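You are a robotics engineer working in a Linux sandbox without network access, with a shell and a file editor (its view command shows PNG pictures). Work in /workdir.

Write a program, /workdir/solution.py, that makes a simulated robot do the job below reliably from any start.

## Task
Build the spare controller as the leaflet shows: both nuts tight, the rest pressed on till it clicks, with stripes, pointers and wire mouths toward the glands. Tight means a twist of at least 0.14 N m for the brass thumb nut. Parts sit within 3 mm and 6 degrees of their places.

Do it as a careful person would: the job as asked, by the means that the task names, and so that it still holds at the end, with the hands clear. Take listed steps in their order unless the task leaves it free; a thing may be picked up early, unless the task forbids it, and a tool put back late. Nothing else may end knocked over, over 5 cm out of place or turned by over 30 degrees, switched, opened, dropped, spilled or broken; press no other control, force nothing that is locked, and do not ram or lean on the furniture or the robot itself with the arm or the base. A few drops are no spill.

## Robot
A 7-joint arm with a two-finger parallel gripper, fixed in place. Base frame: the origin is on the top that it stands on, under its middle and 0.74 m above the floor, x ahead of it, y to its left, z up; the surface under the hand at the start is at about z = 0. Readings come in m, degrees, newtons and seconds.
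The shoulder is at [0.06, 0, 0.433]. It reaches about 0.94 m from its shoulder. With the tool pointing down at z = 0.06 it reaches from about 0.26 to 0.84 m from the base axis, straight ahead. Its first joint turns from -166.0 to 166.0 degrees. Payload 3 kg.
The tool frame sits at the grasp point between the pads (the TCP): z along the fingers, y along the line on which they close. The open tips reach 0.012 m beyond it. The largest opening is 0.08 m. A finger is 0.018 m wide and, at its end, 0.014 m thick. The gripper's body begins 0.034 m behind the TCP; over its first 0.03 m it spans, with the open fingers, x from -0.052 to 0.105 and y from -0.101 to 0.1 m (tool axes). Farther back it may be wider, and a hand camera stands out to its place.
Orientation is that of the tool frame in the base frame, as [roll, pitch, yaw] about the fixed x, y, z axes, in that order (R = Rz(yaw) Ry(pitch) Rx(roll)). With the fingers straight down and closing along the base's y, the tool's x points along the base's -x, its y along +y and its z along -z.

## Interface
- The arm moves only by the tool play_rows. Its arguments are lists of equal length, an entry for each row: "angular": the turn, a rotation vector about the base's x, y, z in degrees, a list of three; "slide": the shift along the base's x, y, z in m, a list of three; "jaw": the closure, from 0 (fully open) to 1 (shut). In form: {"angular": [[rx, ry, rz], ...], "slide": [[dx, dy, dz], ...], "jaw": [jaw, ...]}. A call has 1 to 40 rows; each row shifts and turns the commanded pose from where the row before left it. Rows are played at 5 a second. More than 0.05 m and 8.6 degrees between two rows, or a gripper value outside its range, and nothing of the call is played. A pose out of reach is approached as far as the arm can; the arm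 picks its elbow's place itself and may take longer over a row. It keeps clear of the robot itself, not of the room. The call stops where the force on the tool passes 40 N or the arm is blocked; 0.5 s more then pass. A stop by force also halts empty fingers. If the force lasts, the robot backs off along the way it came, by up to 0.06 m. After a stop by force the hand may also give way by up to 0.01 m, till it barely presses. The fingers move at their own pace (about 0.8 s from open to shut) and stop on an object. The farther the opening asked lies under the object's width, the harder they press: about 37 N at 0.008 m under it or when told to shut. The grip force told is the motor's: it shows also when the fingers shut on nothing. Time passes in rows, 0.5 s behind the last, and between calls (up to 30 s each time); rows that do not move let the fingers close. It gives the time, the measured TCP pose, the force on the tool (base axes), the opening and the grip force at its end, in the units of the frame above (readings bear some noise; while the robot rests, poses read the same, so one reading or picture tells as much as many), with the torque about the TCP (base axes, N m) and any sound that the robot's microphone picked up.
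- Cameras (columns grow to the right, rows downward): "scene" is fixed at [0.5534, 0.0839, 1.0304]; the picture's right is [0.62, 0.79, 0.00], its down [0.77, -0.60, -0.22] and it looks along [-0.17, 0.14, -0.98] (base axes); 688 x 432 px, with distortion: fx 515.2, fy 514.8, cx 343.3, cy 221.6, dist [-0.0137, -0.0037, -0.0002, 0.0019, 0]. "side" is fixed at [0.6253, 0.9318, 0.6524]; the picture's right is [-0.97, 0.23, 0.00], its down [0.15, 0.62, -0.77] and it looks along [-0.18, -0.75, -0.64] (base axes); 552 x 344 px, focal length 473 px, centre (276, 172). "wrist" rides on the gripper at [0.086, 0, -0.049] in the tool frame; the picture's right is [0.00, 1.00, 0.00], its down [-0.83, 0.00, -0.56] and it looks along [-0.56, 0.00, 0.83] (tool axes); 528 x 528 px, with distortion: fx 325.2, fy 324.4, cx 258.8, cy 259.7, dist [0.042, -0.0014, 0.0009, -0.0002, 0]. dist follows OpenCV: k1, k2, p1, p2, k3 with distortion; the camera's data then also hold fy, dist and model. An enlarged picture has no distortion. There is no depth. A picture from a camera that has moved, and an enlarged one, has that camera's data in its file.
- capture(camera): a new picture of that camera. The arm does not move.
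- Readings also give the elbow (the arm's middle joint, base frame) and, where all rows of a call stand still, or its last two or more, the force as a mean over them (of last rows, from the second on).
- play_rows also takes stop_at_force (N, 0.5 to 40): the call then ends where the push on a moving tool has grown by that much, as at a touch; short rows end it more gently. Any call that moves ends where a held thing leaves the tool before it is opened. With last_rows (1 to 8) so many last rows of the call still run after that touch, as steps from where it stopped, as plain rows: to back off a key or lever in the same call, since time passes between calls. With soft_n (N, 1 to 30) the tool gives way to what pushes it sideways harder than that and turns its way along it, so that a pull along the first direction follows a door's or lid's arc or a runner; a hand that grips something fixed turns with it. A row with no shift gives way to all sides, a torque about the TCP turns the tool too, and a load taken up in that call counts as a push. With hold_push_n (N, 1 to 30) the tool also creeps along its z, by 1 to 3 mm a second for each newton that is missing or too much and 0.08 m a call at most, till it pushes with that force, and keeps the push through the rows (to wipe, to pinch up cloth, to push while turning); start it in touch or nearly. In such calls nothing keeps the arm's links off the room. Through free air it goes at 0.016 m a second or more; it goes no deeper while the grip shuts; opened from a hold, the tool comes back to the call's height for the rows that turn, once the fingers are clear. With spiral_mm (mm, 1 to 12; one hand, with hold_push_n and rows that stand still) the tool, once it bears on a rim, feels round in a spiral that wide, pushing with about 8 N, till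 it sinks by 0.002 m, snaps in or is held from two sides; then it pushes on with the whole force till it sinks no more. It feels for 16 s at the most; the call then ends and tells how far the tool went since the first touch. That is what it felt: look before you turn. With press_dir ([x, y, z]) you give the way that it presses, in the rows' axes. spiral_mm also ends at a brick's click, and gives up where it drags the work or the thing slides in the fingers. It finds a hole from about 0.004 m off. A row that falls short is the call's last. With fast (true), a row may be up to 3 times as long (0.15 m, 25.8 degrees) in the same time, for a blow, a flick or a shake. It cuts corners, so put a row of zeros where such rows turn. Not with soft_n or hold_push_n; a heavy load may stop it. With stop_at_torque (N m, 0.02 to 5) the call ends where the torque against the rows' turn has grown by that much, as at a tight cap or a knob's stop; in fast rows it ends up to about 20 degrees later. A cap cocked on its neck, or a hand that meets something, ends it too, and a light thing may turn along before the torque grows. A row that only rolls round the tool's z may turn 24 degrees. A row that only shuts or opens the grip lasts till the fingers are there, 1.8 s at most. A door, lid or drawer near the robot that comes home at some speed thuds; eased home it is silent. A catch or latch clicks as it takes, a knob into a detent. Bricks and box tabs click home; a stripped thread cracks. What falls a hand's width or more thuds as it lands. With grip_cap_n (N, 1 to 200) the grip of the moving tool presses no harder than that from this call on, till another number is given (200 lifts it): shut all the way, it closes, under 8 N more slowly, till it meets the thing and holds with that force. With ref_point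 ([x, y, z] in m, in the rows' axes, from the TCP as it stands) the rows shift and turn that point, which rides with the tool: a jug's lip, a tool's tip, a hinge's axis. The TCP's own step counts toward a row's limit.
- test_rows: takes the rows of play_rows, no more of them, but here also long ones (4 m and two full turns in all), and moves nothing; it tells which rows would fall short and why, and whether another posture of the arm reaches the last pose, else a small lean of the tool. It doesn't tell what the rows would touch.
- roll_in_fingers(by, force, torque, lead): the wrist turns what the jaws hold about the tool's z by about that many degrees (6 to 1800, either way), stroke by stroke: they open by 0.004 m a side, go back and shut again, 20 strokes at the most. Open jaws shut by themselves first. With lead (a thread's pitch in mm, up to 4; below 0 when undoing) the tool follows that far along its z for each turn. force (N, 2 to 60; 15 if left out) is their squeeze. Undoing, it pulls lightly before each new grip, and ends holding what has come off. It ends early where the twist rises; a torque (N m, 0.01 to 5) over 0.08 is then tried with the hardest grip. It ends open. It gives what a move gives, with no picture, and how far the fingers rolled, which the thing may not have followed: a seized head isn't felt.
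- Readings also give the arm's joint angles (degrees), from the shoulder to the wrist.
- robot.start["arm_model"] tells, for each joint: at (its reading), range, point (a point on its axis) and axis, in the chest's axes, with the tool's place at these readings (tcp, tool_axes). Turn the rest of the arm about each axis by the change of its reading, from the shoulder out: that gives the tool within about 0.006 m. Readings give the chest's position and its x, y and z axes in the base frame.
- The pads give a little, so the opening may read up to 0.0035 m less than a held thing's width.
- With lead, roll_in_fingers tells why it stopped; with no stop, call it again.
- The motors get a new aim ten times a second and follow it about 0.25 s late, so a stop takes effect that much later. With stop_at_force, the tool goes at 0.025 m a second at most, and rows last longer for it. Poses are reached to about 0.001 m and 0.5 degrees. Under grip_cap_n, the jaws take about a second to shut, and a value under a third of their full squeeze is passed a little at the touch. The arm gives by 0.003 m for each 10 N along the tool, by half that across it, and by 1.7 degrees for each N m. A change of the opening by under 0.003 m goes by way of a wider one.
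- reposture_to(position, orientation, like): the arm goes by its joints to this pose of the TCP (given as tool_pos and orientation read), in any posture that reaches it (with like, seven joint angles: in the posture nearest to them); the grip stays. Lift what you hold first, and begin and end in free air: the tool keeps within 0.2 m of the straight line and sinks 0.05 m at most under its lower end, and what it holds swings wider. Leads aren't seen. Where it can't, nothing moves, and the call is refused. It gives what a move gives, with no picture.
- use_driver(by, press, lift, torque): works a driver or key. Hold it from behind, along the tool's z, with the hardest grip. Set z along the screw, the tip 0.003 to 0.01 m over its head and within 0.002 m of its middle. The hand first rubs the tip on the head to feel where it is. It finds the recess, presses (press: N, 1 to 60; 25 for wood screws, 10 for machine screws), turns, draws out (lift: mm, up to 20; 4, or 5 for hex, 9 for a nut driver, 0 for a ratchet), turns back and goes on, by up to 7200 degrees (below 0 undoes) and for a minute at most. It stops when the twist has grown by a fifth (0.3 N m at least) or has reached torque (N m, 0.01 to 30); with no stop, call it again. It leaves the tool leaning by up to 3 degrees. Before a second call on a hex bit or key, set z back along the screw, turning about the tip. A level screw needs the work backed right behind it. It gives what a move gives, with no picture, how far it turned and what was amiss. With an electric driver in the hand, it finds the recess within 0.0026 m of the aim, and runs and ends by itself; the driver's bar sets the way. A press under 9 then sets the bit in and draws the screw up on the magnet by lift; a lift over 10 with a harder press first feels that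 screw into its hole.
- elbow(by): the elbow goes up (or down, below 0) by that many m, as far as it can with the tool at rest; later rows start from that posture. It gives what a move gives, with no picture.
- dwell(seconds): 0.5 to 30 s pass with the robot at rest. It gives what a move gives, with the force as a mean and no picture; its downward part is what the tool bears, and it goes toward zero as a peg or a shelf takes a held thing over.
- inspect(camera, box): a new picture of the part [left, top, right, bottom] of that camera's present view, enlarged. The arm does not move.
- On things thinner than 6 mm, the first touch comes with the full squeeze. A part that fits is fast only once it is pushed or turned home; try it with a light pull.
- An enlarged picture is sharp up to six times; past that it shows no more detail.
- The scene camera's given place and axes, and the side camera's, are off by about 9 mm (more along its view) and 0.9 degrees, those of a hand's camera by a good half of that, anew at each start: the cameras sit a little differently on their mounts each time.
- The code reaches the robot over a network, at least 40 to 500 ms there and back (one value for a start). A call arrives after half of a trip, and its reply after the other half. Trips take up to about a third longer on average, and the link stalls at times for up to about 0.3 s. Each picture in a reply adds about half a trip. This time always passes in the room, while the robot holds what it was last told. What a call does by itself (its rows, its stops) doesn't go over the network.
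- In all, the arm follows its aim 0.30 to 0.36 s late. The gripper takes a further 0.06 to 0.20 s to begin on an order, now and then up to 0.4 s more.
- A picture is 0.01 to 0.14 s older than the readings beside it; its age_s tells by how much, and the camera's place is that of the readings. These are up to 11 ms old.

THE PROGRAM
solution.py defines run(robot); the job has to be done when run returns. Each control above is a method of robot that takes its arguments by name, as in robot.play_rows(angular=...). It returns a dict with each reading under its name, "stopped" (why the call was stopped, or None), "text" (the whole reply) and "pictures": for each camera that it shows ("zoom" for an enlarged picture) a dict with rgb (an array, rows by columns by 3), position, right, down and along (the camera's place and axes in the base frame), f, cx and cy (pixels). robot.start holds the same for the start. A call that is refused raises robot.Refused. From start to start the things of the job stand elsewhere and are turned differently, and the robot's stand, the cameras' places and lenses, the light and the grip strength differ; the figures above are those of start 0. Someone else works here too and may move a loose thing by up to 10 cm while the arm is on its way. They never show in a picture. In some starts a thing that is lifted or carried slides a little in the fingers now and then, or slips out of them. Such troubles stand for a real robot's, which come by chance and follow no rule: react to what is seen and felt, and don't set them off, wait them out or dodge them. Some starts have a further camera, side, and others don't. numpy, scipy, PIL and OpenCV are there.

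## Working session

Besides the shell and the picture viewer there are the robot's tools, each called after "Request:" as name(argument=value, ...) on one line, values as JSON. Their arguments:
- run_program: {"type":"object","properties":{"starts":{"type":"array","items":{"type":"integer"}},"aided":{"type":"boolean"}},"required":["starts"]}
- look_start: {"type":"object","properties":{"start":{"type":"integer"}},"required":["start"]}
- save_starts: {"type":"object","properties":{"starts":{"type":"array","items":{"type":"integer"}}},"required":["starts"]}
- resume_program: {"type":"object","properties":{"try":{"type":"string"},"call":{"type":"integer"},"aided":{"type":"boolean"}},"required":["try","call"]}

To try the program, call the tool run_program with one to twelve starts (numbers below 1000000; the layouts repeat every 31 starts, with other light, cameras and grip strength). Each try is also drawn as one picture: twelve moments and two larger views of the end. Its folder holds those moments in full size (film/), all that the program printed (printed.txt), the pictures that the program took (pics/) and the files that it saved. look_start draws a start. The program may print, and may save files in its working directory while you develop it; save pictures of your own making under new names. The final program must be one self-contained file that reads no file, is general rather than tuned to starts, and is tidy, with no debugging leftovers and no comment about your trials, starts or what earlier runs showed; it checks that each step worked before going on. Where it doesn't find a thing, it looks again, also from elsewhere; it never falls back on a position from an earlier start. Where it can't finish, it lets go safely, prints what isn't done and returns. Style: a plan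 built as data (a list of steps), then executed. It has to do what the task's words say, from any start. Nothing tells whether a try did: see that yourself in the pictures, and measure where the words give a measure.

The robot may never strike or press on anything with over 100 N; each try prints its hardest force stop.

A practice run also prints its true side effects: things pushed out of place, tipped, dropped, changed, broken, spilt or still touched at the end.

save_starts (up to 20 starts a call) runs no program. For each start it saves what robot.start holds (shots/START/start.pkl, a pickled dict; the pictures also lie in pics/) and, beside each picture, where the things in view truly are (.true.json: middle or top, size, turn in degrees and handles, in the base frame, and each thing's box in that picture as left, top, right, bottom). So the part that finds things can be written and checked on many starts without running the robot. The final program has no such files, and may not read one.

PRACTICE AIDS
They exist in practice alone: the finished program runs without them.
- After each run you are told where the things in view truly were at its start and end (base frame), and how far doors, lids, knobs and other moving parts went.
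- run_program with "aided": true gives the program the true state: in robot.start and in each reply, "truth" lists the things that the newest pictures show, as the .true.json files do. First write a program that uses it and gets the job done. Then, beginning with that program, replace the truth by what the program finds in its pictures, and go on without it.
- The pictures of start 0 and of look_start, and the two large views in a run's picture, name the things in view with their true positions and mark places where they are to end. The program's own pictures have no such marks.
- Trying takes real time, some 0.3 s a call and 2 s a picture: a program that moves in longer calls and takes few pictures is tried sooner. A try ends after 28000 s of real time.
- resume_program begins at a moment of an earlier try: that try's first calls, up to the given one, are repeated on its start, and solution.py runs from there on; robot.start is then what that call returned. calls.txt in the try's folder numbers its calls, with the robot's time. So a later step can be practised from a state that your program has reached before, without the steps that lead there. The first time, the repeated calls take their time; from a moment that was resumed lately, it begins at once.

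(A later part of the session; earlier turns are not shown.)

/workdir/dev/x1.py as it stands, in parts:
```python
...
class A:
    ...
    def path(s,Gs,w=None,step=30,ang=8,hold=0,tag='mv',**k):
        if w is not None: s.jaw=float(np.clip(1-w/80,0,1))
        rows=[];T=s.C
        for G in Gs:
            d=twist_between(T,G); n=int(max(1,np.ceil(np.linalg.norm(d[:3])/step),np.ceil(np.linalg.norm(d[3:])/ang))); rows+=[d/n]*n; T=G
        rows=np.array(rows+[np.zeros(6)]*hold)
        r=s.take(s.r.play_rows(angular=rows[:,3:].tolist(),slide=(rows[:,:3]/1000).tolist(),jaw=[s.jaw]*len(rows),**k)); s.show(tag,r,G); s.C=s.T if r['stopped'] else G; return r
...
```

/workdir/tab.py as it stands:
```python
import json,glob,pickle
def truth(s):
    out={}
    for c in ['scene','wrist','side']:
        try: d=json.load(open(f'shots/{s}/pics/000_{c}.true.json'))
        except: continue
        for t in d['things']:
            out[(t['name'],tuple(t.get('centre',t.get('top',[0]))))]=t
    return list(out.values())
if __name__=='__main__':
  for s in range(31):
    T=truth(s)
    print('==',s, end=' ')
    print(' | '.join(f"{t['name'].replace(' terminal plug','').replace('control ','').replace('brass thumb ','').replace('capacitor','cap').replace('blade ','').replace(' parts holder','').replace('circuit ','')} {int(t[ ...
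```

```bash
cd /workdir && cat dev/x1.py; echo ------; tail -n +66 runs/013_start0/solution.py | head -150; echo -----; cut -c1-200 runs/013_start0/printed.txt | tail -60
```

```text
import pickle,time
np.set_printoptions(precision=2,suppress=True,linewidth=200)
DOWN=turn(Y*180)
class Kin:
    def __init__(s,m):
        s.q0=np.array(m['at']); s.lo,s.hi=np.array(m['range']).T
        s.pt=np.array(m['point'])*1000+[0,0,433]; s.ax=unit(np.array(m['axis']))
        s.T=shift(np.array(m['tcp'])*1000+[0,0,433]); s.T[:3,:3]=Rotation.from_matrix(np.array(m['tool_axes']).T).as_matrix()
    def fk(s,q):
        T=np.eye(4);P=[];Ax=[]
        for i in range(7):
            P.append(apply(T,s.pt[i]));Ax.append(T[:3,:3]@s.ax[i])
            T=T@shift(s.pt[i])@turn(s.ax[i]*(q[i]-s.q0[i]))@shift(-s.pt[i])
        return T@s.T,np.array(P),np.array(Ax)
    def ik(s,G):
        best=None
        for q7 in (-160,-45,70):
          q=np.array([heading(G[:3,3]),20,0,120,0,45,q7],float)
          for it in range(60):
            T,P,Ax=s.fk(q); e=twist_between(T,G)*([.001]*3+[.3/57.3]*3)
            J=np.vstack([np.cross(Ax,T[:3,3]-P).T/1000,0.3*Ax.T]); Ji=J.T@np.linalg.inv(J@J.T+1e-4*np.eye(6))
            g=np.zeros(7);g[2]=-0.3*np.radians(q[2]); dq=Ji@e+(np.eye(7)-Ji@J)@g
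            q=np.clip(q+np.degrees(dq)*min(1,0.4/max(1e-9,abs(dq).max())),s.lo+3,s.hi-3)
          c=np.linalg.norm(e)*1000+abs(q[2])*0.01+abs(q[4])*0.01
          if best is None or c<best[0]: best=(c,q)
        return best[1]
AM={'at': [30.2, 3.24, 0.91, 134.49, -0.08, 42.27, 31.18], 'range': [[-164.0, 164.0], [-99.0, 99.0], [-164.0, 164.0], [6.0, 174.0], [-164.0, 164.0], [-33.0, 179.0], [-209.0, 119.0]], 'point': [[0.06, 0.0, 0.0], [0.06, 0.0, 0.0], [0.0755, 0.009, 0.3155], [0.146, 0.0515, 0.3109], [0.4193, 0.2167, 0.0822], [0.4193, 0.2167, 0.0822], [0.4946, 0.2622, -0.0248]], 'axis': [[0.0, 0.0, 1.0], [-0.503, 0.8643, 0.0], [0.0489, 0.0285, 0.9984], [-0.5166, 0.8562, 0.0009], [0.5755, 0.348, -0.74], [-0.5175, 0.8557, 0.0], [0.0, 0.0, -1.0]], 'tcp': [0.4946, 0.2622, -0.1248], 'tool_axes': [[-1.0, 0.0003, 0.0], [0.0003, 1.0, 0.0], [0.0, 0.0, -1.0]]}
class A:
    def __init__(s,robot):
        s.r=robot; s.take(robot.start); s.jaw=1-robot.start['gripper_width']/0.08; s.C=s.T; s.log=[]; s.k=Kin(AM)
    def take(s,r):
        if 'tool_pos' in r:
            s.last=r; s.T=shift(np.array(r['tool_pos'])*1000); s.T[:3,:3]=Rotation.from_euler('xyz',r['orientation'],degrees=True).as_matrix()
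        return r
    def show(s,tag,r,G=None):
        extra=[l for l in r['text'].split('\n') if l.split(':')[0] not in('t','tool_pos','orientation','contact_force','ft_torque','gripper_width','grasp_force','joint angles','elbow','chest position','chest axes','stops so far',"joints allow a turn about the tool's z of")]
        print(tag,r['t'],s.T[:3,3],'' if G is None else twist_between(G,s.T).round(1),'F',r['contact_force'],r['ft_torque'],'w',r['gripper_width'],r['grasp_force'],extra or '')
    def path(s,Gs,w=None,step=30,ang=8,hold=0,tag='mv',**k):
        if w is not None: s.jaw=float(np.clip(1-w/80,0,1))
        rows=[];T=s.C
        for G in Gs:
            d=twist_between(T,G); n=int(max(1,np.ceil(np.linalg.norm(d[:3])/step),np.ceil(np.linalg.norm(d[3:])/ang))); rows+=[d/n]*n; T=G
        rows=np.array(rows+[np.zeros(6)]*hold)
        r=s.take(s.r.play_rows(angular=rows[:,3:].tolist(),slide=(rows[:,:3]/1000).tolist(),jaw=[s.jaw]*len(rows),**k)); s.show(tag,r,G); s.C=s.T if r['stopped'] else G; return r
    def move(s,G,**k): return s.path([G],**k)
    def by(s,*d,**k): return s.path([shift(*d)@s.C],**k)
    def grip(s,w,n=1,**k):
        s.jaw=float(np.clip(1-w/80,0,1)); r=s.take(s.r.play_rows(angular=[[0,0,0]]*n,slide=[[0,0,0]]*n,jaw=[s.jaw]*n,**k)); s.show('grip',r); return r
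    def go(s,G):
        q=s.k.ik(G); r=s.take(s.r.reposture_to(position=(G[:3,3]/1000).tolist(),orientation=Rotation.from_matrix(G[:3,:3]).as_euler('xyz',degrees=True).tolist(),like=q.tolist())); s.show('go',r,G); s.C=G
    def pic(s,tag,box=None,camera='wrist'):
        r=s.r.capture(camera=camera) if box is None else s.r.inspect(camera=camera,box=box)
        p=list(r['pictures'].values())[0]
        s.log.append(dict(tag=tag,pic=p,p=s.T[:3,3]/1000,R=s.T[:3,:3].copy(),w=s.last['gripper_width'],truth=r.get('truth')))
        pickle.dump(s.log,open('log.pkl','wb'))
        for t in r.get('truth') or []:
            if 'centre' in t and np.linalg.norm(np.array(t['centre'])*1000-s.T[:3,3])<35: print('   ',tag,t['name'],apply(inverse(s.T),np.array(t['centre'])*1000),t['centre'],t['yaw'],t['tilt'])
    def hand(s,tag): s.pic(tag,[160,290,360,490])
    def side(s,tag,half=45):
        c=s.r.start['pictures']['side'] if 'side' in s.r.start['pictures'] else None
        P=np.array([0.6253, 0.9318, 0.6524])*1000; R=np.array([[-0.9727,0.2322,0],[0.149,0.624,-0.767],[-0.1781,-0.7461,-0.6416]])
        d=R@(s.T[:3,3]-P); u=276+472.6*d[0]/d[2]; v=172+472.6*d[1]/d[2]; h=472.6*half/d[2]
        s.pic(tag,[int(u-h),int(v-h),int(u+h),int(v+h)],'side')
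CASE=flat(548.05,215.68,-134.92)
def at(x,y,z,yaw,tilt=0): return flat(x,y,yaw,z)@turn(Y*tilt)@DOWN
------


class Solid:
    """A convex prism: an anticlockwise outline drawn from z0 to z1, then placed."""

    def __init__(self, outline, z0, z1, paint, place=None, taper=1.0, bevel=0.0):
        outline = np.asarray(outline, float)
        count, middle = len(outline), outline.mean(0)
        low = np.c_[outline, np.full(count, z0)]
        high = np.c_[middle + (outline - middle) * taper, np.full(count, z1)]
        self.corners = apply(np.eye(4) if place is None else place, np.r_[low, high])
        self.paint, self.bevel = paint, bevel
        ring = [(i, (i + 1) % count) for i in range(count)]
        self.faces = [[i, j, j + count, i + count] for i, j in ring]
        self.faces += [list(range(count))[::-1], list(range(count, 2 * count))]
        a, b, c = (self.corners[[face[k] for face in self.faces]] for k in range(3))
        self.normals = unit(np.cross(b - a, c - b))
        self.offsets = (self.normals * a).sum(1)
        # Each edge: its two corners, then the two faces that meet in it.
        self.edges = np.array([edge for i, j in ring for edge in (
            (i, j, i, count), (i + count, j + count, i, count + 1), (j, j + count, i, j))])


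def oblong(x, y, width, depth, radius=0.0):
    signs = np.array([(1, 1), (-1, 1), (-1, -1), (1, -1)])
    corners = (x, y) + signs * (width / 2 - radius, depth / 2 - radius)
    if not radius:
        return corners
    arcs = np.radians(90 * np.arange(4)[:, None] + np.linspace(0, 90, 5))
    return (corners[:, None] + radius * np.stack([np.cos(arcs), np.sin(arcs)], -1)).reshape(-1, 2)


def circle(x, y, diameter, sides=24):
    around = np.radians(np.arange(sides) * 360 / sides)
    return (x, y) + diameter / 2 * np.c_[np.cos(around), np.sin(around)]


def block(x, y, width, depth, z0, z1, paint, **more):
    return Solid(oblong(x, y, width, depth), z0, z1, paint, **more)


def post(x, y, diameter, z0, z1, paint, sides=24, **more):
    return Solid(circle(x, y, diameter, sides), z0, z1, paint, **more)


def mark(outline, z, paint, place=None):
    """A flat patch on a face."""
    return Solid(outline, z - 0.01, z + 0.03, paint, place)


class Shape:
    """A thing made of solids, with sample points along its edges."""

    def __init__(self, solids, spacing=1.0):
        self.solids = solids
        most = max(len(s.offsets) for s in solids)
        filled = [np.arange(most) % len(s.offsets) for s in solids]
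        self.normals = np.array([s.normals[k] for s, k in zip(solids, filled)])
        self.offsets = np.array([s.offsets[k] for s, k in zip(solids, filled)])
        self.corners = np.concatenate([s.corners for s in solids])
        self.middle = (self.corners.min(0) + self.corners.max(0)) / 2
        self.radius = np.linalg.norm(self.corners - self.middle, axis=1).max()
        self.ends = np.concatenate([s.corners[s.edges[:, :2]] for s in solids])
        sides = np.concatenate([s.normals[s.edges[:, 2:]] for s in solids])
        bevels = np.concatenate([np.full(len(s.edges), s.bevel) for s in solids])
        lengths = np.linalg.norm(self.ends[:, 1] - self.ends[:, 0], axis=1)
        counts = np.diff(np.round(np.r_[0, np.cumsum(lengths * (lengths > 0.1))] / spacing)).astype(int)
        self.edge_of = np.repeat(np.arange(len(counts)), counts)
        self.part_way = np.concatenate([(np.arange(n) + 1) / (n + 1) for n in counts])
        a, b = self.ends[self.edge_of].transpose(1, 0, 2)
        self.points = a + (b - a) * self.part_way[:, None]
        self.tangents = unit(b - a)
        self.sides, self.bevels = sides[self.edge_of], bevels[self.edge_of]
        self.sharp = (self.sides[:, 0] * self.sides[:, 1]).sum(1) < 0.8

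    def hides(self, points, eye):
        """Which of the points (in the shape's frame) it hides from the eye."""
        hidden = np.zeros(len(points), bool)
        rays = eye - points
        for solid in self.solids:
            room = solid.offsets - points @ solid.normals.T
            rate = rays @ solid.normals.T
            reached = room / np.where(np.abs(rate) < 1e-9, 1e-9, rate)
            enter = np.where(rate <= -1e-9, reached, 0).max(1)
            leave = np.where(rate > -1e-9, reached, 1).min(1)
            hidden |= (leave - enter) * np.linalg.norm(rays, axis=1) > 0.02
        return hidden

    def edges_seen(self, eye):
        """The visible edge samples: their numbers, places and outward ways across the view."""
        sight = unit(eye - self.points)
        facing = np.einsum("nkj,nj->nk", self.sides, sight) > 0
        outline = facing[:, 0] != facing[:, 1]
        across = np.cross(self.tangents, sight)
        seen = (outline | facing.all(1) & self.sharp) & (np.linalg.norm(across, axis=1) > 0.25)
        seen = np.flatnonzero(seen)
        outward = self.sides[seen].sum(1)
        across = unit(across[seen])
        across *= np.where((across * outward).sum(1) < 0, -1, 1)[:, None]
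        points = self.points[seen]
        clear = ~self.hides(points + 0.12 * unit(outward), eye)
        rounding = np.where(outline[seen, None], across, unit(outward)) - outward
        points = points + (self.bevels * self.sharp)[seen, None] * rounding
        return seen[clear], points[clear], across[clear]

    def distance(self, points):
        """A lower bound of each point's distance from the shape (in its frame)."""
        return np.min([(points @ s.normals.T - s.offsets).max(-1) for s in self.solids], axis=0)
import pickle,time
np.set_printoptions(precision=2,suppress=True,linewidth=200)
DOWN=turn(Y*180)
class Kin:
    def __init__(s,m):
        s.q0=np.array(m['at']); s.lo,s.hi=np.array(m['range']).T
        s.pt=np.array(m['point'])*1000+[0,0,433]; s.ax=unit(np.array(m['axis']))
        s.T=shift(np.array(m['tcp'])*1000+[0,0,433]); s.T[:3,:3]=Rotation.from_matrix(np.array(m['tool_axes']).T).as_matrix()
    def fk(s,q):
        T=np.eye(4);P=[];Ax=[]
        for i in range(7):
            P.append(apply(T,s.pt[i]));Ax.append(T[:3,:3]@s.ax[i])
            T=T@shift(s.pt[i])@turn(s.ax[i]*(q[i]-s.q0[i]))@shift(-s.pt[i])
        return T@s.T,np.array(P),np.array(Ax)
    def ik(s,G):
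        best=None
        for q7 in (-160,-45,70):
          q=np.array([heading(G[:3,3]),20,0,120,0,45,q7],float)
          for it in range(60):
            T,P,Ax=s.fk(q); e=twist_between(T,G)*([.001]*3+[.3/57.3]*3)
            J=np.vstack([np.cross(Ax,T[:3,3]-P).T/1000,0.3*Ax.T]); Ji=J.T@np.linalg.inv(J@J.T+1e-4*np.eye(6))
            g=np.zeros(7);g[2]=-0.3*np.radians(q[2]); dq=Ji@e+(np.eye(7)-Ji@J)@g
            q=np.clip(q+np.degrees(dq)*min(1,0.4/max(1e-9,abs(dq).max())),s.lo+3,s.hi-3)
          c=np.linalg.norm(e)*1000+abs(q[2])*0.01+abs(q[4])*0.01
          if best is None or c<best[0]: best=(c,q)
        return best[1]
AM={'at': [30.2, 3.24, 0.91, 134.49, -0.08, 42.27, 31.18], 'range': [[-164.0, 164.0], [-99.0, 99.0], [-164.0, 164.0], [6.0, 174.0], [-164.0, 164.0], [-33.0, 179.0], [-209.0, 119.0]], 'point': [[0.06, 0.0, 0.0], [0.06, 0.0, 0.0], [0.0755, 0.009, 0.3155], [0.146, 0.0515, 0.3109], [0.4193, 0.2167, 0.0822], [0.4193, 0.2167, 0.0822], [0.4946, 0.2622, -0.0248]], 'axis': [[0.0, 0.0, 1.0], [-0.503, 0.8643, 0.0], [0.0489, 0.0285, 0.9984], [-0.5166, 0.8562, 0.0009], [0.5755, 0.348, -0.74], [-0.5175, 0.8557, 0.0], [0.0, 0.0, -1.0]], 'tcp': [0.4946, 0.2622, -0.1248], 'tool_axes': [[-1.0, 0.0003, 0.0], [0.0003, 1.0, 0.0], [0.0, 0.0, -1.0]]}
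class A:
    def __init__(s,robot):
        s.r=robot; s.take(robot.start); s.jaw=1-robot.start['gripper_width']/0.08; s.C=s.T; s.log=[]; s.k=Kin(AM)
    def take(s,r):
        if 'tool_pos' in r:
            s.last=r; s.T=shift(np.array(r['tool_pos'])*1000); s.T[:3,:3]=Rotation.from_euler('xyz',r['orientation'],degrees=True).as_matrix()
        return r
    def show(s,tag,r,G=None):
        extra=[l for l in r['text'].split('\n') if l.split(':')[0] not in('t','tool_pos','orientation','contact_force','ft_torque','gripper_width','grasp_force','joint angles','elbow','chest position','chest axes','stops so far',"joints allow a turn about the tool's z of")]
        print(tag,r['t'],s.T[:3,3],'' if G is None else twist_between(G,s.T).round(1),'F',r['contact_force'],r['ft_torque'],'w',r['gripper_width'],r['grasp_force'],extra or '')
    def path(s,Gs,w=None,step=30,ang=8,hold=0,tag='mv',**k):
        if w is not None: s.jaw=float(np.clip(1-w/80,0,1))
        rows=[];T=s.C
        for G in Gs:
            d=twist_between(T,G); n=int(max(1,np.ceil(np.linalg.norm(d[:3])/step),np.ceil(np.linalg.norm(d[3:])/ang))); rows+=[d/n]*n; T=G
-----
go 391.3 [405.9 182.9  83.6] [ 0.5 -0.1  0.1 -0.1  0.2  0.1] F [-0.2, 0.4, -1.1] [0.02, -0.01, -0.02] w 0.032 0.1 
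grip 392.5 [405.5 183.3  83.7]  F [-0.3, 1.0, 0.0] [0.0, 0.01, -0.01] w 0.0358 0.1 ['mean force: [0.11, -0.09, 0.13]']
mv 395.4 [406.3 182.8  38.5] [ 0.9 -0.2 25.  -0.1  0.2  0.1] F [-0.7, -1.1, 0.8] [0.02, -0.05, -0.03] w 0.0357 0.1 ["stopped in row 3: the force on the tool changed by as much as was asked; the comman
grip 398.3 [406.1 182.4  38.4]  F [0.5, 0.6, -0.7] [0.01, -0.04, 0.0] w 0.0001 0.0 ['mean force: [0.03, -0.23, 0.04]']
mv 399.7 [406.4 182.3 118.2] [ 0.1 -0.5 -0.3  0.1 -0.1  0. ] F [-0.5, 0.1, 0.5] [0.01, -0.01, 0.01] w 0.0001 0.2 
go 402.9 [436.6 225.3  87.7] [ 0.1  0.1  0.2 -0.   0.2  0. ] F [0.4, -0.4, 0.3] [0.02, -0.02, 0.0] w 0.0001 0.1 
mv 404.2 [437.3 223.7  38.2] [ 0.8 -1.5  0.7  0.   0.2  0.1] F [0.2, 0.4, -0.3] [0.0, 0.01, -0.01] w 0.0001 0.1 
mv 407.7 [454.  208.5  46.8] [ 0.7 -0.  -0.4  0.   0.1  0.2] F [0.0, 0.2, -0.1] [-0.05, -0.02, 0.01] w 0.0001 0.1 
mv 410.5 [452.4 209.7  48.2] [ 0.2  0.1  0.4  0.   0.  -0.1] F [0.1, -0.1, 0.0] [0.0, 0.05, 0.03] w 0.0001 0.2 
mv 412.1 [449.4 210.7  85.2] [-0.7 -1.  -0.6  0.   0.  -0.1] F [-0.5, 0.2, 0.1] [-0.01, 0.01, -0.01] w 0.0001 0.0 
go 414.8 [300.1 400.1  80.1] [ 0.1  0.1  0.1 -0.   0.   0.2] F [0.1, -0.2, -0.1] [0.02, -0.01, 0.0] w 0.0001 0.1 
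mv 418.5 [299.8 400.   20.8] [-0.2  0.   0.8  0.1  0.1  0.2] F [0.4, 0.0, -0.5] [0.0, -0.01, 0.01] w 0.0001 0.1 
grip 419.9 [299.8 400.   20.7]  F [0.1, -0.9, 0.0] [-0.03, 0.0, 0.0] w 0.0363 0.1 ['mean force: [-0.15, 0.1, -0.02]']
mv 421.4 [299.7 398.7  90.3] [-0.3 -1.3  0.3  0.1  0.1  0.2] F [0.1, -0.3, 0.2] [0.01, 0.04, 0.01] w 0.0363 0.1 
go 428.2 [291.6 219.2  83. ] [-0.  -0.1 -0.5  0.2 -0.1 -0.3] F [0.8, -1.4, -0.9] [-0.01, 0.01, -0.01] w 0.0363 0.1 
grip 429.3 [291.5 219.2  83. ]  F [0.7, 0.1, 0.3] [0.01, 0.02, -0.02] w 0.0407 0.0 ['mean force: [-0.19, -0.18, -0.06]']
mv 433.1 [291.  219.6  12.8] [-0.6  0.3 -0.7  0.2 -0.1  0.2] F [-0.3, 0.4, -0.2] [0.01, 0.02, 0.03] w 0.0407 0.0 
grip 435.7 [290.9 219.6  12.8]  F [-1.0, 0.0, 0.1] [0.0, 0.02, -0.02] w 0.029 4.4 ['mean force: [0.09, -0.23, 0.02]']
mv 437.2 [291.2 219.4  95. ] [-0.4  0.1  1.5  0.2 -0.1  0.2] F [-0.4, -0.1, 0.3] [0.0, -0.02, -0.02] w 0.029 4.6 
    fuse blade fuse [-12.29   0.1    7.98] [0.279, 0.218, 0.087] 96.0 89
go 442.3 [436.9 225.2  92.9] [ 0.3  0.1 -0.3  0.1  0.1 -0.1] F [-0.9, 0.5, 0.6] [0.0, 0.03, -0.02] w 0.029 4.5 
mv 443.7 [437.6 226.4  43.8] [ 1.   1.3  0.6  0.1  0.1 -0.1] F [1.2, 0.0, -0.4] [0.03, 0.03, -0.02] w 0.029 4.5 
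    before blade fuse [-12.03  -0.71   7.91] [0.44, 0.223, 0.03] -135.0 49
    s blade fuse [-12.03  -0.71   7.91] [0.44, 0.223, 0.03] -135.0 49
mv 447.2 [455.3 206.4  53.6] [-0.  -0.  -0.6  0.1  0.1 -0.1] F [-1.7, 2.1, 0.2] [0.03, 0.02, 0.04] w 0.029 4.3 
    half blade fuse [-7.27 -0.49 19.5 ] [0.45, 0.211, 0.034] -135.0 1
    s blade fuse [-7.27 -0.49 19.5 ] [0.45, 0.211, 0.034] -135.0 1
mv 450.1 [452.2 209.6  56.3] [-0.   0.1  0.5 -0.1 -0.1  0.1] F [-1.3, 0.2, 2.3] [0.0, 0.07, 0.01] w 0.029 4.2 
    full blade fuse [ 1.92  0.15 23.29] [0.451, 0.211, 0.033] -135.0 1
    s blade fuse [ 1.92  0.15 23.29] [0.451, 0.211, 0.033] -135.0 1
mv 451.7 [449.2 211.8  92.1] [-0.9  0.1 -1.7 -0.1 -0.1  0.1] F [0.1, -1.2, 0.0] [-0.05, -0.03, -0.04] w 0.029 3.5 
    after blade fuse [ 1.78  0.01 23.09] [0.448, 0.213, 0.069] -135.0 1
go 454.4 [299.4 449.8  79.8] [-0.6 -0.2 -0.2 -0.   0.   0.2] F [0.3, -0.2, 0.1] [-0.03, 0.0, 0.02] w 0.029 4.2 
mv 457.6 [300.3 449.7  37. ] [ 0.3 -0.3 17.  -0.   0.   0.2] F [-0.8, 0.2, 1.0] [-0.01, 0.01, 0.02] w 0.029 3.8 ["stopped in row 13: the force on the tool changed by as much as was asked; the commande
grip 458.8 [300.3 449.7  37.3]  F [0.3, 0.2, -0.9] [-0.02, -0.01, -0.03] w 0.0409 0.0 ['mean force: [-0.08, 0.09, -0.05]']
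mv 460.1 [298.5 449.3 106.4] [-1.8 -0.4 -0.6  0.   0.   0. ] F [-1.0, -0.1, -0.2] [-0.02, -0.02, 0.0] w 0.0409 0.2 
go 467.5 [ 381.4 -153.2   83.9] [-0.  -0.1  0.4  0.  -0.3 -0.1] F [0.7, 0.7, 0.3] [-0.04, -0.03, -0.03] w 0.0409 0.1 
grip 469.3 [ 381.4 -153.1   83.8]  F [0.0, 0.1, -0.6] [-0.01, -0.02, -0.03] w 0.0338 0.1 ['mean force: [0.0, 0.12, 0.08]']
mv 473.1 [ 380.9 -153.4   14. ] [-0.5 -0.3  0.5 -0.1 -0.2 -0.1] F [0.3, -0.8, -0.1] [0.0, 0.0, -0.01] w 0.0338 0.1 
grip 475.3 [ 380.9 -153.4   14. ]  F [0.3, -0.1, 0.2] [-0.01, 0.01, -0.03] w 0.0212 3.8 ['mean force: [0.1, 0.06, -0.08]']
mv 476.6 [ 380.9 -153.3   94.1] [-0.5 -0.2  0.6 -0.1 -0.2 -0.1] F [-0.2, -0.2, -0.5] [0.0, 0.0, 0.01] w 0.0212 3.7 
    cap capacitor [-10.11   0.27   3.06] [0.373, -0.147, 0.091] 50.0 90
go 482.4 [429.5 232.2  91.1] [ 0.  -0.1 -0.2 -0.1  0.1  0.3] F [0.5, -0.8, 0.0] [0.0, 0.0, 0.0] w 0.0212 4.2 
mv 483.7 [429.1 231.6  41.2] [-0.4 -0.7 -0.1 -0.1  0.1 -0.2] F [-1.2, 0.4, -0.8] [0.04, -0.01, 0.01] w 0.0212 4.5 
    before capacitor [-10.52  -0.47   3.18] [0.433, 0.227, 0.032] -102.0 50
    s capacitor [-10.52  -0.47   3.18] [0.433, 0.227, 0.032] -102.0 50
mv 487.1 [450.2 211.3  55.3] [ 0.  -0.3 -0.3  0.   0.1 -0.2] F [-0.3, 0.9, 1.1] [0.06, 0.0, -0.01] w 0.0214 4.5 
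    half capacitor [-5.92  0.36 12.41] [0.448, 0.214, 0.042] -90.0 2
    s capacitor [-5.92  0.36 12.41] [0.448, 0.214, 0.042] -90.0 2
mv 490.0 [449.7 212.8  55.8] [ 0.6  0.1 -0.4 -0.1  0.1  0.1] F [-0.8, 1.3, -0.5] [0.04, 0.01, -0.02] w 0.0213 4.3 
    full capacitor [ 2.05 -0.29 15.8 ] [0.448, 0.214, 0.04] -90.0 2
    s capacitor [ 2.05 -0.29 15.8 ] [0.448, 0.214, 0.04] -90.0 2
mv 491.7 [446.5 214.5  94.1] [-0.4 -0.3 -0.1 -0.1 -0.   0.2] F [0.5, -0.5, -1.1] [-0.02, -0.01, 0.03] w 0.0213 4.0 
    after capacitor [ 2.15  0.04 15.1 ] [0.445, 0.216, 0.079] -90.0 2
go 494.5 [300.  499.9  79.6] [ 0.  -0.1 -0.4 -0.1 -0.1  0.2] F [-0.4, 1.0, 0.1] [-0.03, 0.02, -0.04] w 0.0213 4.9 
mv 497.7 [299.5 499.9  35. ] [-0.5 -0.1 15.  -0.1 -0.   0.2] F [0.1, 0.8, -0.7] [0.04, 0.01, -0.02] w 0.0214 4.6 ["stopped in row 13: the force on the tool changed by as much as was asked; the command
grip 498.9 [299.9 500.   35.7]  F [0.1, 0.2, -0.7] [0.01, 0.03, 0.02] w 0.0342 0.1 ['mean force: [0.19, 0.13, -0.05]']
mv 500.3 [300.6 500.5 104.7] [ 1.1  0.6 -0.3  0.1 -0.1  0. ] F [0.0, 0.1, -0.5] [0.03, 0.0, -0.02] w 0.0342 0.1 
```

```bash
cd /workdir && python3 tab.py | cut -c1-700 | head -31 > /tmp/tab.txt; python3 - <<'E'
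import sys; sys.path.insert(0,'.')
from tab import truth
import collections
C=collections.defaultdict(list)
for s in range(31):
    for t in truth(s):
        if any(k in t['name'] for k in('capac','relay','fuse','plug','knob','nut')): C[t['name']].append((t['tilt'],int(t['centre'][2]*1000)))
for k,v in C.items(): print(k,len(v),sorted(collections.Counter(v).items()))
E
```

```text
capacitor 62 [((4, 29), 1), ((10, 29), 1), ((90, 11), 54), ((90, 19), 5), ((90, 20), 1)]
relay 31 [((11, 24), 1), ((13, 16), 2), ((55, 20), 1), ((64, 12), 1), ((90, 9), 22), ((90, 12), 1), ((90, 17), 3)]
blade fuse 31 [((0, 21), 1), ((3, 22), 1), ((70, 6), 1), ((73, 7), 1), ((87, 10), 1), ((89, 4), 19), ((89, 8), 1), ((89, 12), 4), ((95, 6), 1), ((97, 9), 1)]
two-way terminal plug 31 [((0, 12), 26), ((0, 20), 4), ((90, 7), 1)]
three-way terminal plug 31 [((0, 12), 22), ((0, 18), 1), ((0, 20), 6), ((90, 7), 1), ((99, 9), 1)]
four-way terminal plug 31 [((0, 12), 27), ((0, 18), 1), ((0, 20), 2), ((19, 16), 1)]
control knob 62 [((0, 9), 62)]
brass thumb nut 62 [((0, 10), 62)]
```

```bash
cd /workdir && for r in 012 013 016; do echo "=== $r"; awk '/^def at\(/{f=1} f' runs/${r}_start0/solution.py; done; cut -c1-230 runs/016_start0/printed.txt | tail -42
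```

```text
=== 012
def at(x,y,z,yaw,tilt=0): return flat(x,y,yaw,z)@turn(Y*tilt)@DOWN
def run(robot):
    a=A(robot)
    a.grip(42); a.by(0,0,70)
    for (x,y),(u,v) in (((445,286),(-72,36)),((708,276),(72,-14))):
        G=at(x,y,21.5,-45)
        a.go(shift(0,0,70)@G); a.grip(32); a.move(G,hold=1,stop_at_force=5); a.grip(0); a.by(0,0,70); a.hand('held')
        G=CASE@at(u,v,21.5+38,90)
        a.go(shift(0,0,30)@G); a.move(G,hold=1); a.hand('hover')
        a.by(0,0,-20,step=2,stop_at_force=3); a.hand('down'); a.side('s')
        for i in range(4):
            r=a.take(robot.roll_in_fingers(by=720,lead=1.0,torque=0.2)); a.show('roll',r); print(r['joint angles']); a.C=a.T; a.hand('roll')
            if 'twist' in r['text'] or 'tight' in r['text']: break
        a.grip(32); a.by(0,0,60); a.side('s')
=== 013
def at(x,y,z,yaw,tilt=0): return flat(x,y,yaw,z)@turn(Y*tilt)@DOWN
def swivel(a,P,T,thick):
    P=np.array(P,float);T=np.array(T,float)
    def pose(done,t,z,off=0):
        tip=P+apply(turn(Y*done),T-P)
        R=CASE@at(0,0,0,90,t); R[:3,3]=0
        W=apply(CASE,[72,-65-thick-off,z])
        return shift(W-apply(R,tip))@R
    a.go(shift(0,0,50)@pose(0,40,19,5)); a.move(pose(0,40,19,5),hold=1); a.hand('before'); a.side('s')
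    a.path([pose(d,40,19+d/50*3) for d in range(0,51,5)],hold=1); a.hand('half'); a.side('s')
    a.path([pose(d,90-d,22) for d in range(55,91,5)],hold=1); a.hand('full'); a.side('s')
    a.path([pose(90,0,22,3),pose(90,0,60,3)]); a.hand('after')
def run(robot):
    a=A(robot)
    for name,c,ax,wid,back,P,T,th,z in (('relay',(405,190,9),93,24,7,(0,0,2.4),(-23.4,0,4.5),.7,13.5),('fuse',(279,218,4),186,29,12.7,(0,0,6.8),(-27,0,9),.7,13.5),('cap',(373,-146,11),140,22,11,(0,0,2.5),(-31.7,0,2.5),3,13.5)):
        d=np.array([np.cos(np.radians(ax)),np.sin(np.radians(ax)),0])
        p=np.array(c)-d*back
        G=at(p[0],p[1],z,ax)
        a.go(shift(0,0,70)@G); a.grip(wid+12); a.move(G,hold=1,stop_at_force=5); a.grip(0,grip_cap_n=4); a.by(0,0,80); a.hand(name)
        swivel(a,P,T,th)
        a.go(at(300,{'relay':400,'fuse':450,'cap':500}[name],80,-45)); a.by(0,0,-60,step=4,stop_at_force=3); a.grip(wid+12); a.by(0,0,70)
=== 016
def at(x,y,z,yaw,tilt=0): return flat(x,y,yaw,z)@turn(Y*tilt)@DOWN
def swivel(a,P,T,thick):
    P=np.array(P,float);T=np.array(T,float)
    def pose(done,t,z,off=0):
        tip=P+apply(turn(Y*done),T-P)
        R=CASE@at(0,0,0,90,t); R[:3,3]=0
        W=apply(CASE,[72,-65-thick-off,z])
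        return shift(W-apply(R,tip))@R
    a.go(shift(0,0,50)@pose(0,40,19,5)); a.move(pose(0,40,19,5),hold=1)
    a.path([pose(d,40,19+d/50*3) for d in range(0,51,5)]+[pose(d,90-d,22) for d in range(55,91,5)]+[pose(90,0,22,3),pose(90,0,60,3)]); a.hand('after')
def press(a,n,step=1):
    for i in range(n):
        r=a.by(0,0,-step,hold=3)
        if r['stopped'] or r['contact_force'][2]>28 or 'heard' in r['text']: break
def run(robot):
    a=A(robot)
    G=at(554,211,29,6-90)
    a.go(shift(0,0,60)@G); a.grip(36); a.move(G,hold=1); a.grip(0,grip_cap_n=200); a.by(0,0,60)
    G=at(340,320,22,-90+40)
    a.go(shift(0,0,60)@G); a.move(shift(0,0,4)@G); a.by(0,0,-8,step=2,stop_at_force=3); a.grip(36); a.by(0,0,70)
    H=at(0,1,24.5,90); BOARD=flat(530.84,400.95,-142.47)
    a.go(shift(0,0,60)@BOARD@H); a.grip(42); a.move(BOARD@H,hold=1); a.grip(0,2); a.by(0,0,70)
    a.go(CASE@shift(0,0,70)@H); a.move(CASE@shift(0,0,38)@H,hold=1); a.by(0,0,-26,step=3,stop_at_force=5); a.grip(42); a.by(0,0,70)
    for name,c,ax,wid,back,P,T,th,z in (('fuse',(279,218,4),186,29,12.7,(0,0,6.8),(-27,0,9),.7,13),):
        d=np.array([np.cos(np.radians(ax)),np.sin(np.radians(ax)),0])
        p=np.array(c)-d*back
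        G=at(p[0],p[1],z,ax)
        a.go(shift(0,0,70)@G); a.grip(wid+12); a.move(G,hold=1,stop_at_force=5); a.grip(0,grip_cap_n=4); a.by(0,0,80); a.hand(name)
        if a.last['gripper_width']<.01: return
        swivel(a,P,T,th)
        for c in (8,15,200):
            a.grip(0,4,grip_cap_n=c); a.hand(f'cap{c}')
            if a.last['gripper_width']<.01: return
    G=CASE@at(38,0,26+30+12,90)@shift(-1.7,0,0)
    a.go(shift(0,0,20)@G); a.move(G,hold=1); a.hand('hover')
    a.by(0,0,-14,step=1,stop_at_force=3); a.hand('touch')
    press(a,9); a.hand('in'); a.grip(33); a.hand('open'); a.by(0,0,50)
    G=at(340,320.5,23,40+90+180)
    a.go(shift(0,0,60)@G); a.grip(36); a.move(G,hold=1); a.grip(0,grip_cap_n=200); a.by(0,0,70); a.hand('plug')
    G=CASE@at(-12,-36,26-7.4+23+12,-90)
    a.go(shift(0,0,20)@G); a.move(G,hold=1); a.hand('hover')
    a.by(0,0,-14,step=1,stop_at_force=3); a.hand('touch')
    press(a,11); a.hand('in'); a.grip(30); a.hand('open'); a.by(0,0,50)
    hover blade fuse [ 1.23 -0.24 23.  ] [0.522, 0.188, 0.045] -135.0 2
mv 70.5 [522.6 187.8  62.1] [ 0.2  0.2  8.1 -0.   0.1  0.1] F [-0.6, -0.4, -0.7] [0.01, -0.01, -0.03] w 0.028 35.4 ["stopped in row 9: the force on the tool changed by as much as was asked; the commanded pose now lies on the row's
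    touch blade fuse [ 0.53 -0.24 23.1 ] [0.522, 0.188, 0.039] -135.0 2
mv 72.2 [522.  188.5  62.1] [-0.6  0.7  1.   0.   0.   0. ] F [0.5, 0.0, -0.5] [-0.02, 0.01, -0.01] w 0.028 34.9 ['mean force: [0.3, -0.33, 0.18]']
mv 73.8 [522.1 188.5  61.9] [-0.5  0.7  1.8  0.   0.   0. ] F [-1.1, -0.1, 4.6] [-0.05, 0.07, -0.04] w 0.028 35.4 ['mean force: [-1.25, -0.74, 4.6]']
mv 75.4 [522.1 188.5  61.9] [-0.5  0.7  2.8  0.   0.   0. ] F [-1.1, -0.9, 4.7] [-0.04, 0.06, -0.08] w 0.028 35.6 ['mean force: [-0.93, -0.59, 4.57]']
mv 76.9 [522.2 188.6  61.6] [-0.4  0.8  3.5  0.   0.   0. ] F [-2.2, -0.8, 7.2] [-0.02, 0.01, -0.03] w 0.028 35.2 ['mean force: [-2.07, -1.16, 7.24]']
mv 78.5 [522.3 188.6  61.2] [-0.3  0.8  4.1 -0.   0.1  0. ] F [-2.6, -1.4, 10.0] [-0.02, 0.08, 0.01] w 0.028 35.7 ['mean force: [-2.75, -1.3, 9.63]']
mv 80.1 [522.  188.1  60.6] [-0.6  0.3  4.5  0.1  0.1 -0. ] F [-2.6, -1.7, 10.2] [0.0, 0.13, -0.03] w 0.028 35.1 ['mean force: [-2.73, -0.23, 10.42]']
mv 81.6 [522.1 188.2  60.1] [-0.5  0.4  5.  -0.   0.1  0. ] F [-4.2, -2.4, 11.5] [-0.05, 0.15, 0.0] w 0.028 35.4 ['mean force: [-3.32, -1.38, 11.63]']
mv 83.2 [522.1 188.1  59.8] [-0.5  0.3  5.7  0.1  0.  -0. ] F [-2.2, -0.4, 11.6] [-0.01, 0.09, -0.01] w 0.028 35.0 ['mean force: [-2.57, -0.44, 11.79]']
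mv 84.8 [521.9 188.3  58.4] [-0.7  0.5  5.3  0.1  0.  -0. ] F [-1.8, 0.1, 10.8] [0.0, 0.12, -0.01] w 0.028 35.1 ['mean force: [-3.63, -1.3, 14.13]']
    in blade fuse [ 1.05 -0.14 23.4 ] [0.521, 0.189, 0.035] -135.0 2
grip 86.5 [522.  188.1  57.7]  F [1.0, 0.5, -0.5] [0.03, -0.02, 0.02] w 0.0329 0.1 ['mean force: [-0.22, -0.08, 0.03]']
    open blade fuse [ 1.3  -0.07 22.7 ] [0.521, 0.189, 0.035] -135.0 2
mv 87.8 [521.4 186.6 102.3] [-1.2 -1.2 -0.8  0.1 -0.1 -0. ] F [0.9, 0.6, -0.2] [0.05, 0.0, 0.02] w 0.0329 0.1 
go 89.8 [339.4 320.3  83.1] [-0.6 -0.2  0.1  0.2 -0.2 -0.3] F [-1.0, -0.1, 0.6] [0.0, 0.02, -0.02] w 0.0329 0.1 
grip 91.5 [339.8 320.2  83.1]  F [0.3, 0.1, -0.5] [0.0, 0.01, -0.03] w 0.0362 0.1 ['mean force: [0.11, 0.13, 0.1]']
mv 92.9 [340.1 318.9  22. ] [ 0.1 -1.6 -1.   0.2 -0.1 -0.2] F [0.2, -0.6, -0.3] [-0.01, -0.03, -0.01] w 0.0362 0.0 
grip 94.1 [340.1 318.8  22. ]  F [-0.2, -0.4, 0.8] [0.01, -0.03, 0.03] w 0.0227 37.2 ['mean force: [-0.26, -0.04, -0.21]']
mv 95.4 [339.8 320.3  92.3] [-0.2 -0.2 -0.7  0.2 -0.1 -0.3] F [0.5, -0.4, 0.3] [0.01, 0.02, 0.02] w 0.0227 37.2 
    plug three-way terminal plug [ 1.03 -0.2   9.3 ] [0.339, 0.321, 0.083] 40.0 0
go 101.5 [531.  249.6  73.4] [-0.   0.  -0.2 -0.  -0.1 -0.2] F [-0.6, -0.5, -0.9] [0.03, 0.01, -0.01] w 0.0227 36.5 
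mv 102.7 [531.4 249.3  53.3] [ 0.4 -0.3 -0.3  0.  -0.1 -0.1] F [0.3, 0.1, 0.3] [-0.02, -0.01, 0.0] w 0.0227 36.6 
    hover three-way terminal plug [ 2.03 -0.19 10.3 ] [0.533, 0.248, 0.043] -135.0 0
mv 105.2 [531.4 249.5  48. ] [ 0.4 -0.1  8.4  0.  -0.1 -0.1] F [-0.1, 0.7, 1.0] [-0.03, 0.01, 0.01] w 0.0227 36.9 ["stopped in row 9: the force on the tool changed by as much as was asked; the commanded pose now lies on the row's 
    touch three-way terminal plug [ 2.17 -0.05 10.  ] [0.533, 0.248, 0.038] -135.0 0
mv 106.9 [531.5 249.4  47.9] [ 0.1 -0.1  0.9  0.   0.   0. ] F [0.2, 0.3, 3.6] [-0.03, -0.01, -0.01] w 0.0227 37.1 ['mean force: [-0.29, -0.21, 2.5]']
mv 108.5 [531.9 249.6  47.8] [ 0.5  0.1  1.8 -0.1 -0.1 -0. ] F [-0.7, 0.4, 3.9] [-0.01, 0.01, 0.02] w 0.0227 36.9 ['mean force: [-0.79, -0.07, 4.52]']
mv 110.0 [532.4 249.3  47.9] [ 1.  -0.2  2.9 -0.  -0.1  0. ] F [-0.4, -0.4, 6.1] [-0.01, -0.01, -0.01] w 0.0227 36.9 ['mean force: [-0.22, 0.45, 6.5]']
mv 111.6 [532.4 250.   47.8] [ 1.   0.5  3.8 -0.1 -0.2 -0.1] F [-0.5, -2.2, 9.1] [-0.03, -0.03, 0.0] w 0.0227 37.1 ['mean force: [-0.88, -1.18, 9.26]']
mv 113.2 [532.5 250.2  47.8] [ 1.1  0.7  4.8 -0.1 -0.2 -0.1] F [-1.0, -1.1, 11.4] [-0.06, -0.02, 0.03] w 0.0227 36.8 ['mean force: [-0.91, -1.07, 11.65]']
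mv 114.7 [532.6 250.3  47.7] [ 1.2  0.8  5.7 -0.1 -0.2 -0.1] F [-1.1, -1.8, 13.7] [-0.06, -0.03, -0.01] w 0.0227 36.6 ['mean force: [-1.55, -1.42, 13.65]']
mv 116.3 [532.5 250.1  47.7] [ 1.1  0.6  6.7 -0.  -0.3  0. ] F [-0.3, -0.2, 15.7] [-0.02, -0.02, -0.04] w 0.0227 36.8 ['mean force: [-1.35, -0.84, 15.79]']
mv 117.9 [532.6 250.   47.7] [ 1.2  0.5  7.7 -0.  -0.3  0. ] F [-1.6, -1.3, 18.3] [-0.1, 0.03, 0.02] w 0.0227 37.3 ['mean force: [-1.86, -1.02, 18.08]']
mv 119.5 [533.1 250.1  47.8] [ 1.7  0.6  8.8 -0.1 -0.2 -0.1] F [-4.4, -3.5, 20.8] [-0.14, 0.0, -0.02] w 0.0227 36.9 ['mean force: [-4.18, -3.02, 21.59]']
mv 121.0 [533.3 249.9  47.8] [ 1.9  0.4  9.8 -0.  -0.3 -0.1] F [-4.4, -2.5, 23.1] [-0.13, 0.02, 0.01] w 0.0227 36.6 ['mean force: [-3.96, -2.25, 23.33]']
mv 122.6 [533.4 249.8  47.8] [ 2.   0.3 10.8 -0.1 -0.4 -0.1] F [-3.2, -2.5, 23.8] [-0.14, 0.04, 0.0] w 0.0227 37.2 ['mean force: [-3.41, -2.48, 23.22]']
    in three-way terminal plug [ 1.63 -0.52  9.81] [0.535, 0.249, 0.038] -135.0 0
grip 124.9 [533.2 249.6  48.2]  F [1.1, 0.2, 0.0] [-0.02, 0.0, -0.01] w 0.0297 0.1 ['mean force: [-0.07, 0.0, 0.12]']
    open three-way terminal plug [-14.7    1.4   19.09] [0.522, 0.259, 0.029] -135.0 101
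mv 126.3 [530.4 250.   86.3] [-1.   0.5 -0.7  0.1  0.1 -0. ] F [-0.8, 0.5, 0.0] [-0.02, -0.02, 0.01] w 0.0297 0.1 
```

```bash
cd /workdir && cut -c1-330 runs/012_start0/printed.txt | sed -n 12,50p
```

```text
mv 52.3 [624.4 240.8  43.4] [ 0.  -0.4  3.9  0.1 -0.1  0. ] F [0.9, -0.3, 0.6] [0.01, 0.02, -0.01] w 0.0176 36.8 ["stopped in row 10: the force on the tool changed by as much as was asked; the commanded pose now lies on the row's line, as far along as the tool got"]
    down brass thumb nut [ 0.42 -0.16 11.4 ] [0.624, 0.241, 0.032] 145.0 0
    s brass thumb nut [ 0.42 -0.16 11.4 ] [0.624, 0.241, 0.032] 146.0 0
roll 104.1 [624.7 241.   41.6]  F [0.0, -0.3, 0.5] [0.01, -0.01, -0.01] w 0.0289 0.1 ['mean force: [-0.09, 0.05, 0.38]', 'fingers rolled: 720.0', 'strokes: 5']
[29.0, 51.2, -5.3, 105.2, 10.0, 24.3, 60.9]
    roll brass thumb nut [ 0.48 -0.43 10.6 ] [0.624, 0.241, 0.031] 150.0 0
roll 156.4 [624.5 240.7  38.7]  F [0.2, 0.1, 0.6] [0.0, -0.01, -0.01] w 0.0289 0.1 ['mean force: [-0.11, 0.12, -0.22]', 'fingers rolled: 720.0', 'strokes: 5']
[30.2, 51.8, -6.5, 104.6, 13.5, 24.9, 58.1]
    roll brass thumb nut [ 0.45 -0.06  9.71] [0.624, 0.241, 0.029] 151.0 0
roll 227.1 [625.  240.6  38.5]  F [0.1, -0.1, 0.4] [0.01, 0.0, -0.04] w 0.0288 0.1 ['mean force: [-0.11, 0.06, -0.05]', 'fingers rolled: 680.0', 'strokes: 7', 'stopped: the twist at the wrist rose to the torque asked for']
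[24.7, 51.6, -1.5, 104.4, 4.7, 25.1, 32.0]
    roll brass thumb nut [ 0.8   0.15 11.52] [0.624, 0.241, 0.027] 122.0 0
grip 228.8 [625.  240.5  38.5]  F [0.0, 0.0, -0.3] [0.01, -0.03, 0.02] w 0.0319 0.0 ['mean force: [0.05, 0.07, 0.2]']
mv 230.0 [625.6 241.3  98.8] [ 0.6  0.7  0.3 -0.1  0.1  0. ] F [0.3, 0.1, -0.5] [0.03, -0.06, -0.03] w 0.0319 0.0 
go 232.0 [707.9 275.7  91.4] [-0.1 -0.3 -0.1  0.1  0.   0.1] F [0.7, 0.1, 0.3] [-0.03, -0.02, -0.01] w 0.0319 0.0 
grip 233.0 [707.8 275.8  91.6]  F [-0.3, -0.3, 0.4] [0.03, 0.01, 0.01] w 0.0319 0.0 ['mean force: [-0.07, 0.05, 0.15]']
mv 236.7 [708.9 276.4  20.4] [ 0.9  0.4 -1.1  0.1  0.   0.2] F [0.0, 0.4, -1.1] [-0.01, 0.0, 0.02] w 0.0319 0.1 
grip 238.1 [708.9 276.4  20.3]  F [0.8, -0.1, -0.4] [-0.02, -0.02, 0.01] w 0.0177 36.6 ['mean force: [-0.01, 0.1, 0.01]']
mv 239.5 [709.  277.1  90.3] [ 1.   1.1 -1.2  0.1  0.   0.2] F [0.1, -0.2, -0.2] [0.04, -0.01, -0.03] w 0.0177 36.3 
    held brass thumb nut [-0.09 -0.09 10.3 ] [0.709, 0.277, 0.08] -29.0 0
go 242.3 [487.4 174.2  89.1] [ 0.1 -0.4 -0.4 -0.1  0.1  0.1] F [-1.1, 1.1, -0.3] [-0.01, 0.03, 0.03] w 0.0177 36.8 
mv 243.6 [487.4 174.2  59.3] [ 0.1 -0.4 -0.2 -0.2  0.1  0.1] F [-0.3, -0.1, -0.7] [-0.01, 0.01, 0.04] w 0.0177 36.6 
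    hover brass thumb nut [ 0.16 -0.39 10.3 ] [0.487, 0.174, 0.049] -29.0 0
mv 246.4 [487.3 174.6  43.4] [ 0.   0.   3.9 -0.2  0.1  0.1] F [0.2, -1.0, -0.6] [0.01, 0.0, -0.01] w 0.0177 37.3 ["stopped in row 10: the force on the tool changed by as much as was asked; the commanded pose now lies on the row's line, as far along as the tool got"]
    down brass thumb nut [ 0.51  0.11 11.4 ] [0.487, 0.175, 0.032] -29.0 0
    s brass thumb nut [ 0.51  0.11 11.4 ] [0.487, 0.175, 0.032] -29.0 0
roll 297.7 [487.2 174.6  41.1]  F [0.3, -0.4, -0.4] [0.02, -0.02, 0.0] w 0.0287 0.0 ['mean force: [0.0, -0.19, -0.1]', 'fingers rolled: 720.0', 'strokes: 5']
[27.8, 39.5, -2.1, 135.8, 18.7, 5.5, 52.1]
    roll brass thumb nut [ 0.34  0.2  10.1 ] [0.487, 0.175, 0.031] -29.0 0
roll 350.0 [485.9 175.6  39.5]  F [0.6, -0.5, 0.0] [0.01, -0.03, 0.0] w 0.0287 0.1 ['mean force: [0.12, -0.05, -0.12]', 'fingers rolled: 720.0', 'strokes: 5']
[29.6, 39.8, -2.9, 135.2, 25.0, 6.0, 47.2]
    roll brass thumb nut [-1.35  0.4  10.48] [0.487, 0.175, 0.029] -29.0 0
roll 401.5 [487.5 174.3  38.6]  F [-0.2, -0.2, 0.4] [0.01, -0.01, -0.02] w 0.0287 0.1 ['mean force: [-0.34, -0.29, 0.4]', 'fingers rolled: 578.0', 'strokes: 5', 'stopped: the twist at the wrist rose to the torque asked for']
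[29.9, 40.1, -3.0, 134.7, 28.1, 6.5, 46.0]
    roll brass thumb nut [ 0.61  0.16 10.62] [0.487, 0.175, 0.028] 89.0 0
grip 403.3 [487.5 174.4  38.6]  F [-0.6, -0.5, 0.2] [0.0, 0.0, 0.0] w 0.0321 0.0 ['mean force: [0.12, 0.23, 0.48]']
mv 404.5 [487.7 174.7  99.2] [ 0.2  0.4  0.6 -0.  -0.  -0.1] F [-0.7, -0.5, 0.5] [-0.04, -0.02, -0.01] w 0.0321 0.0 
```

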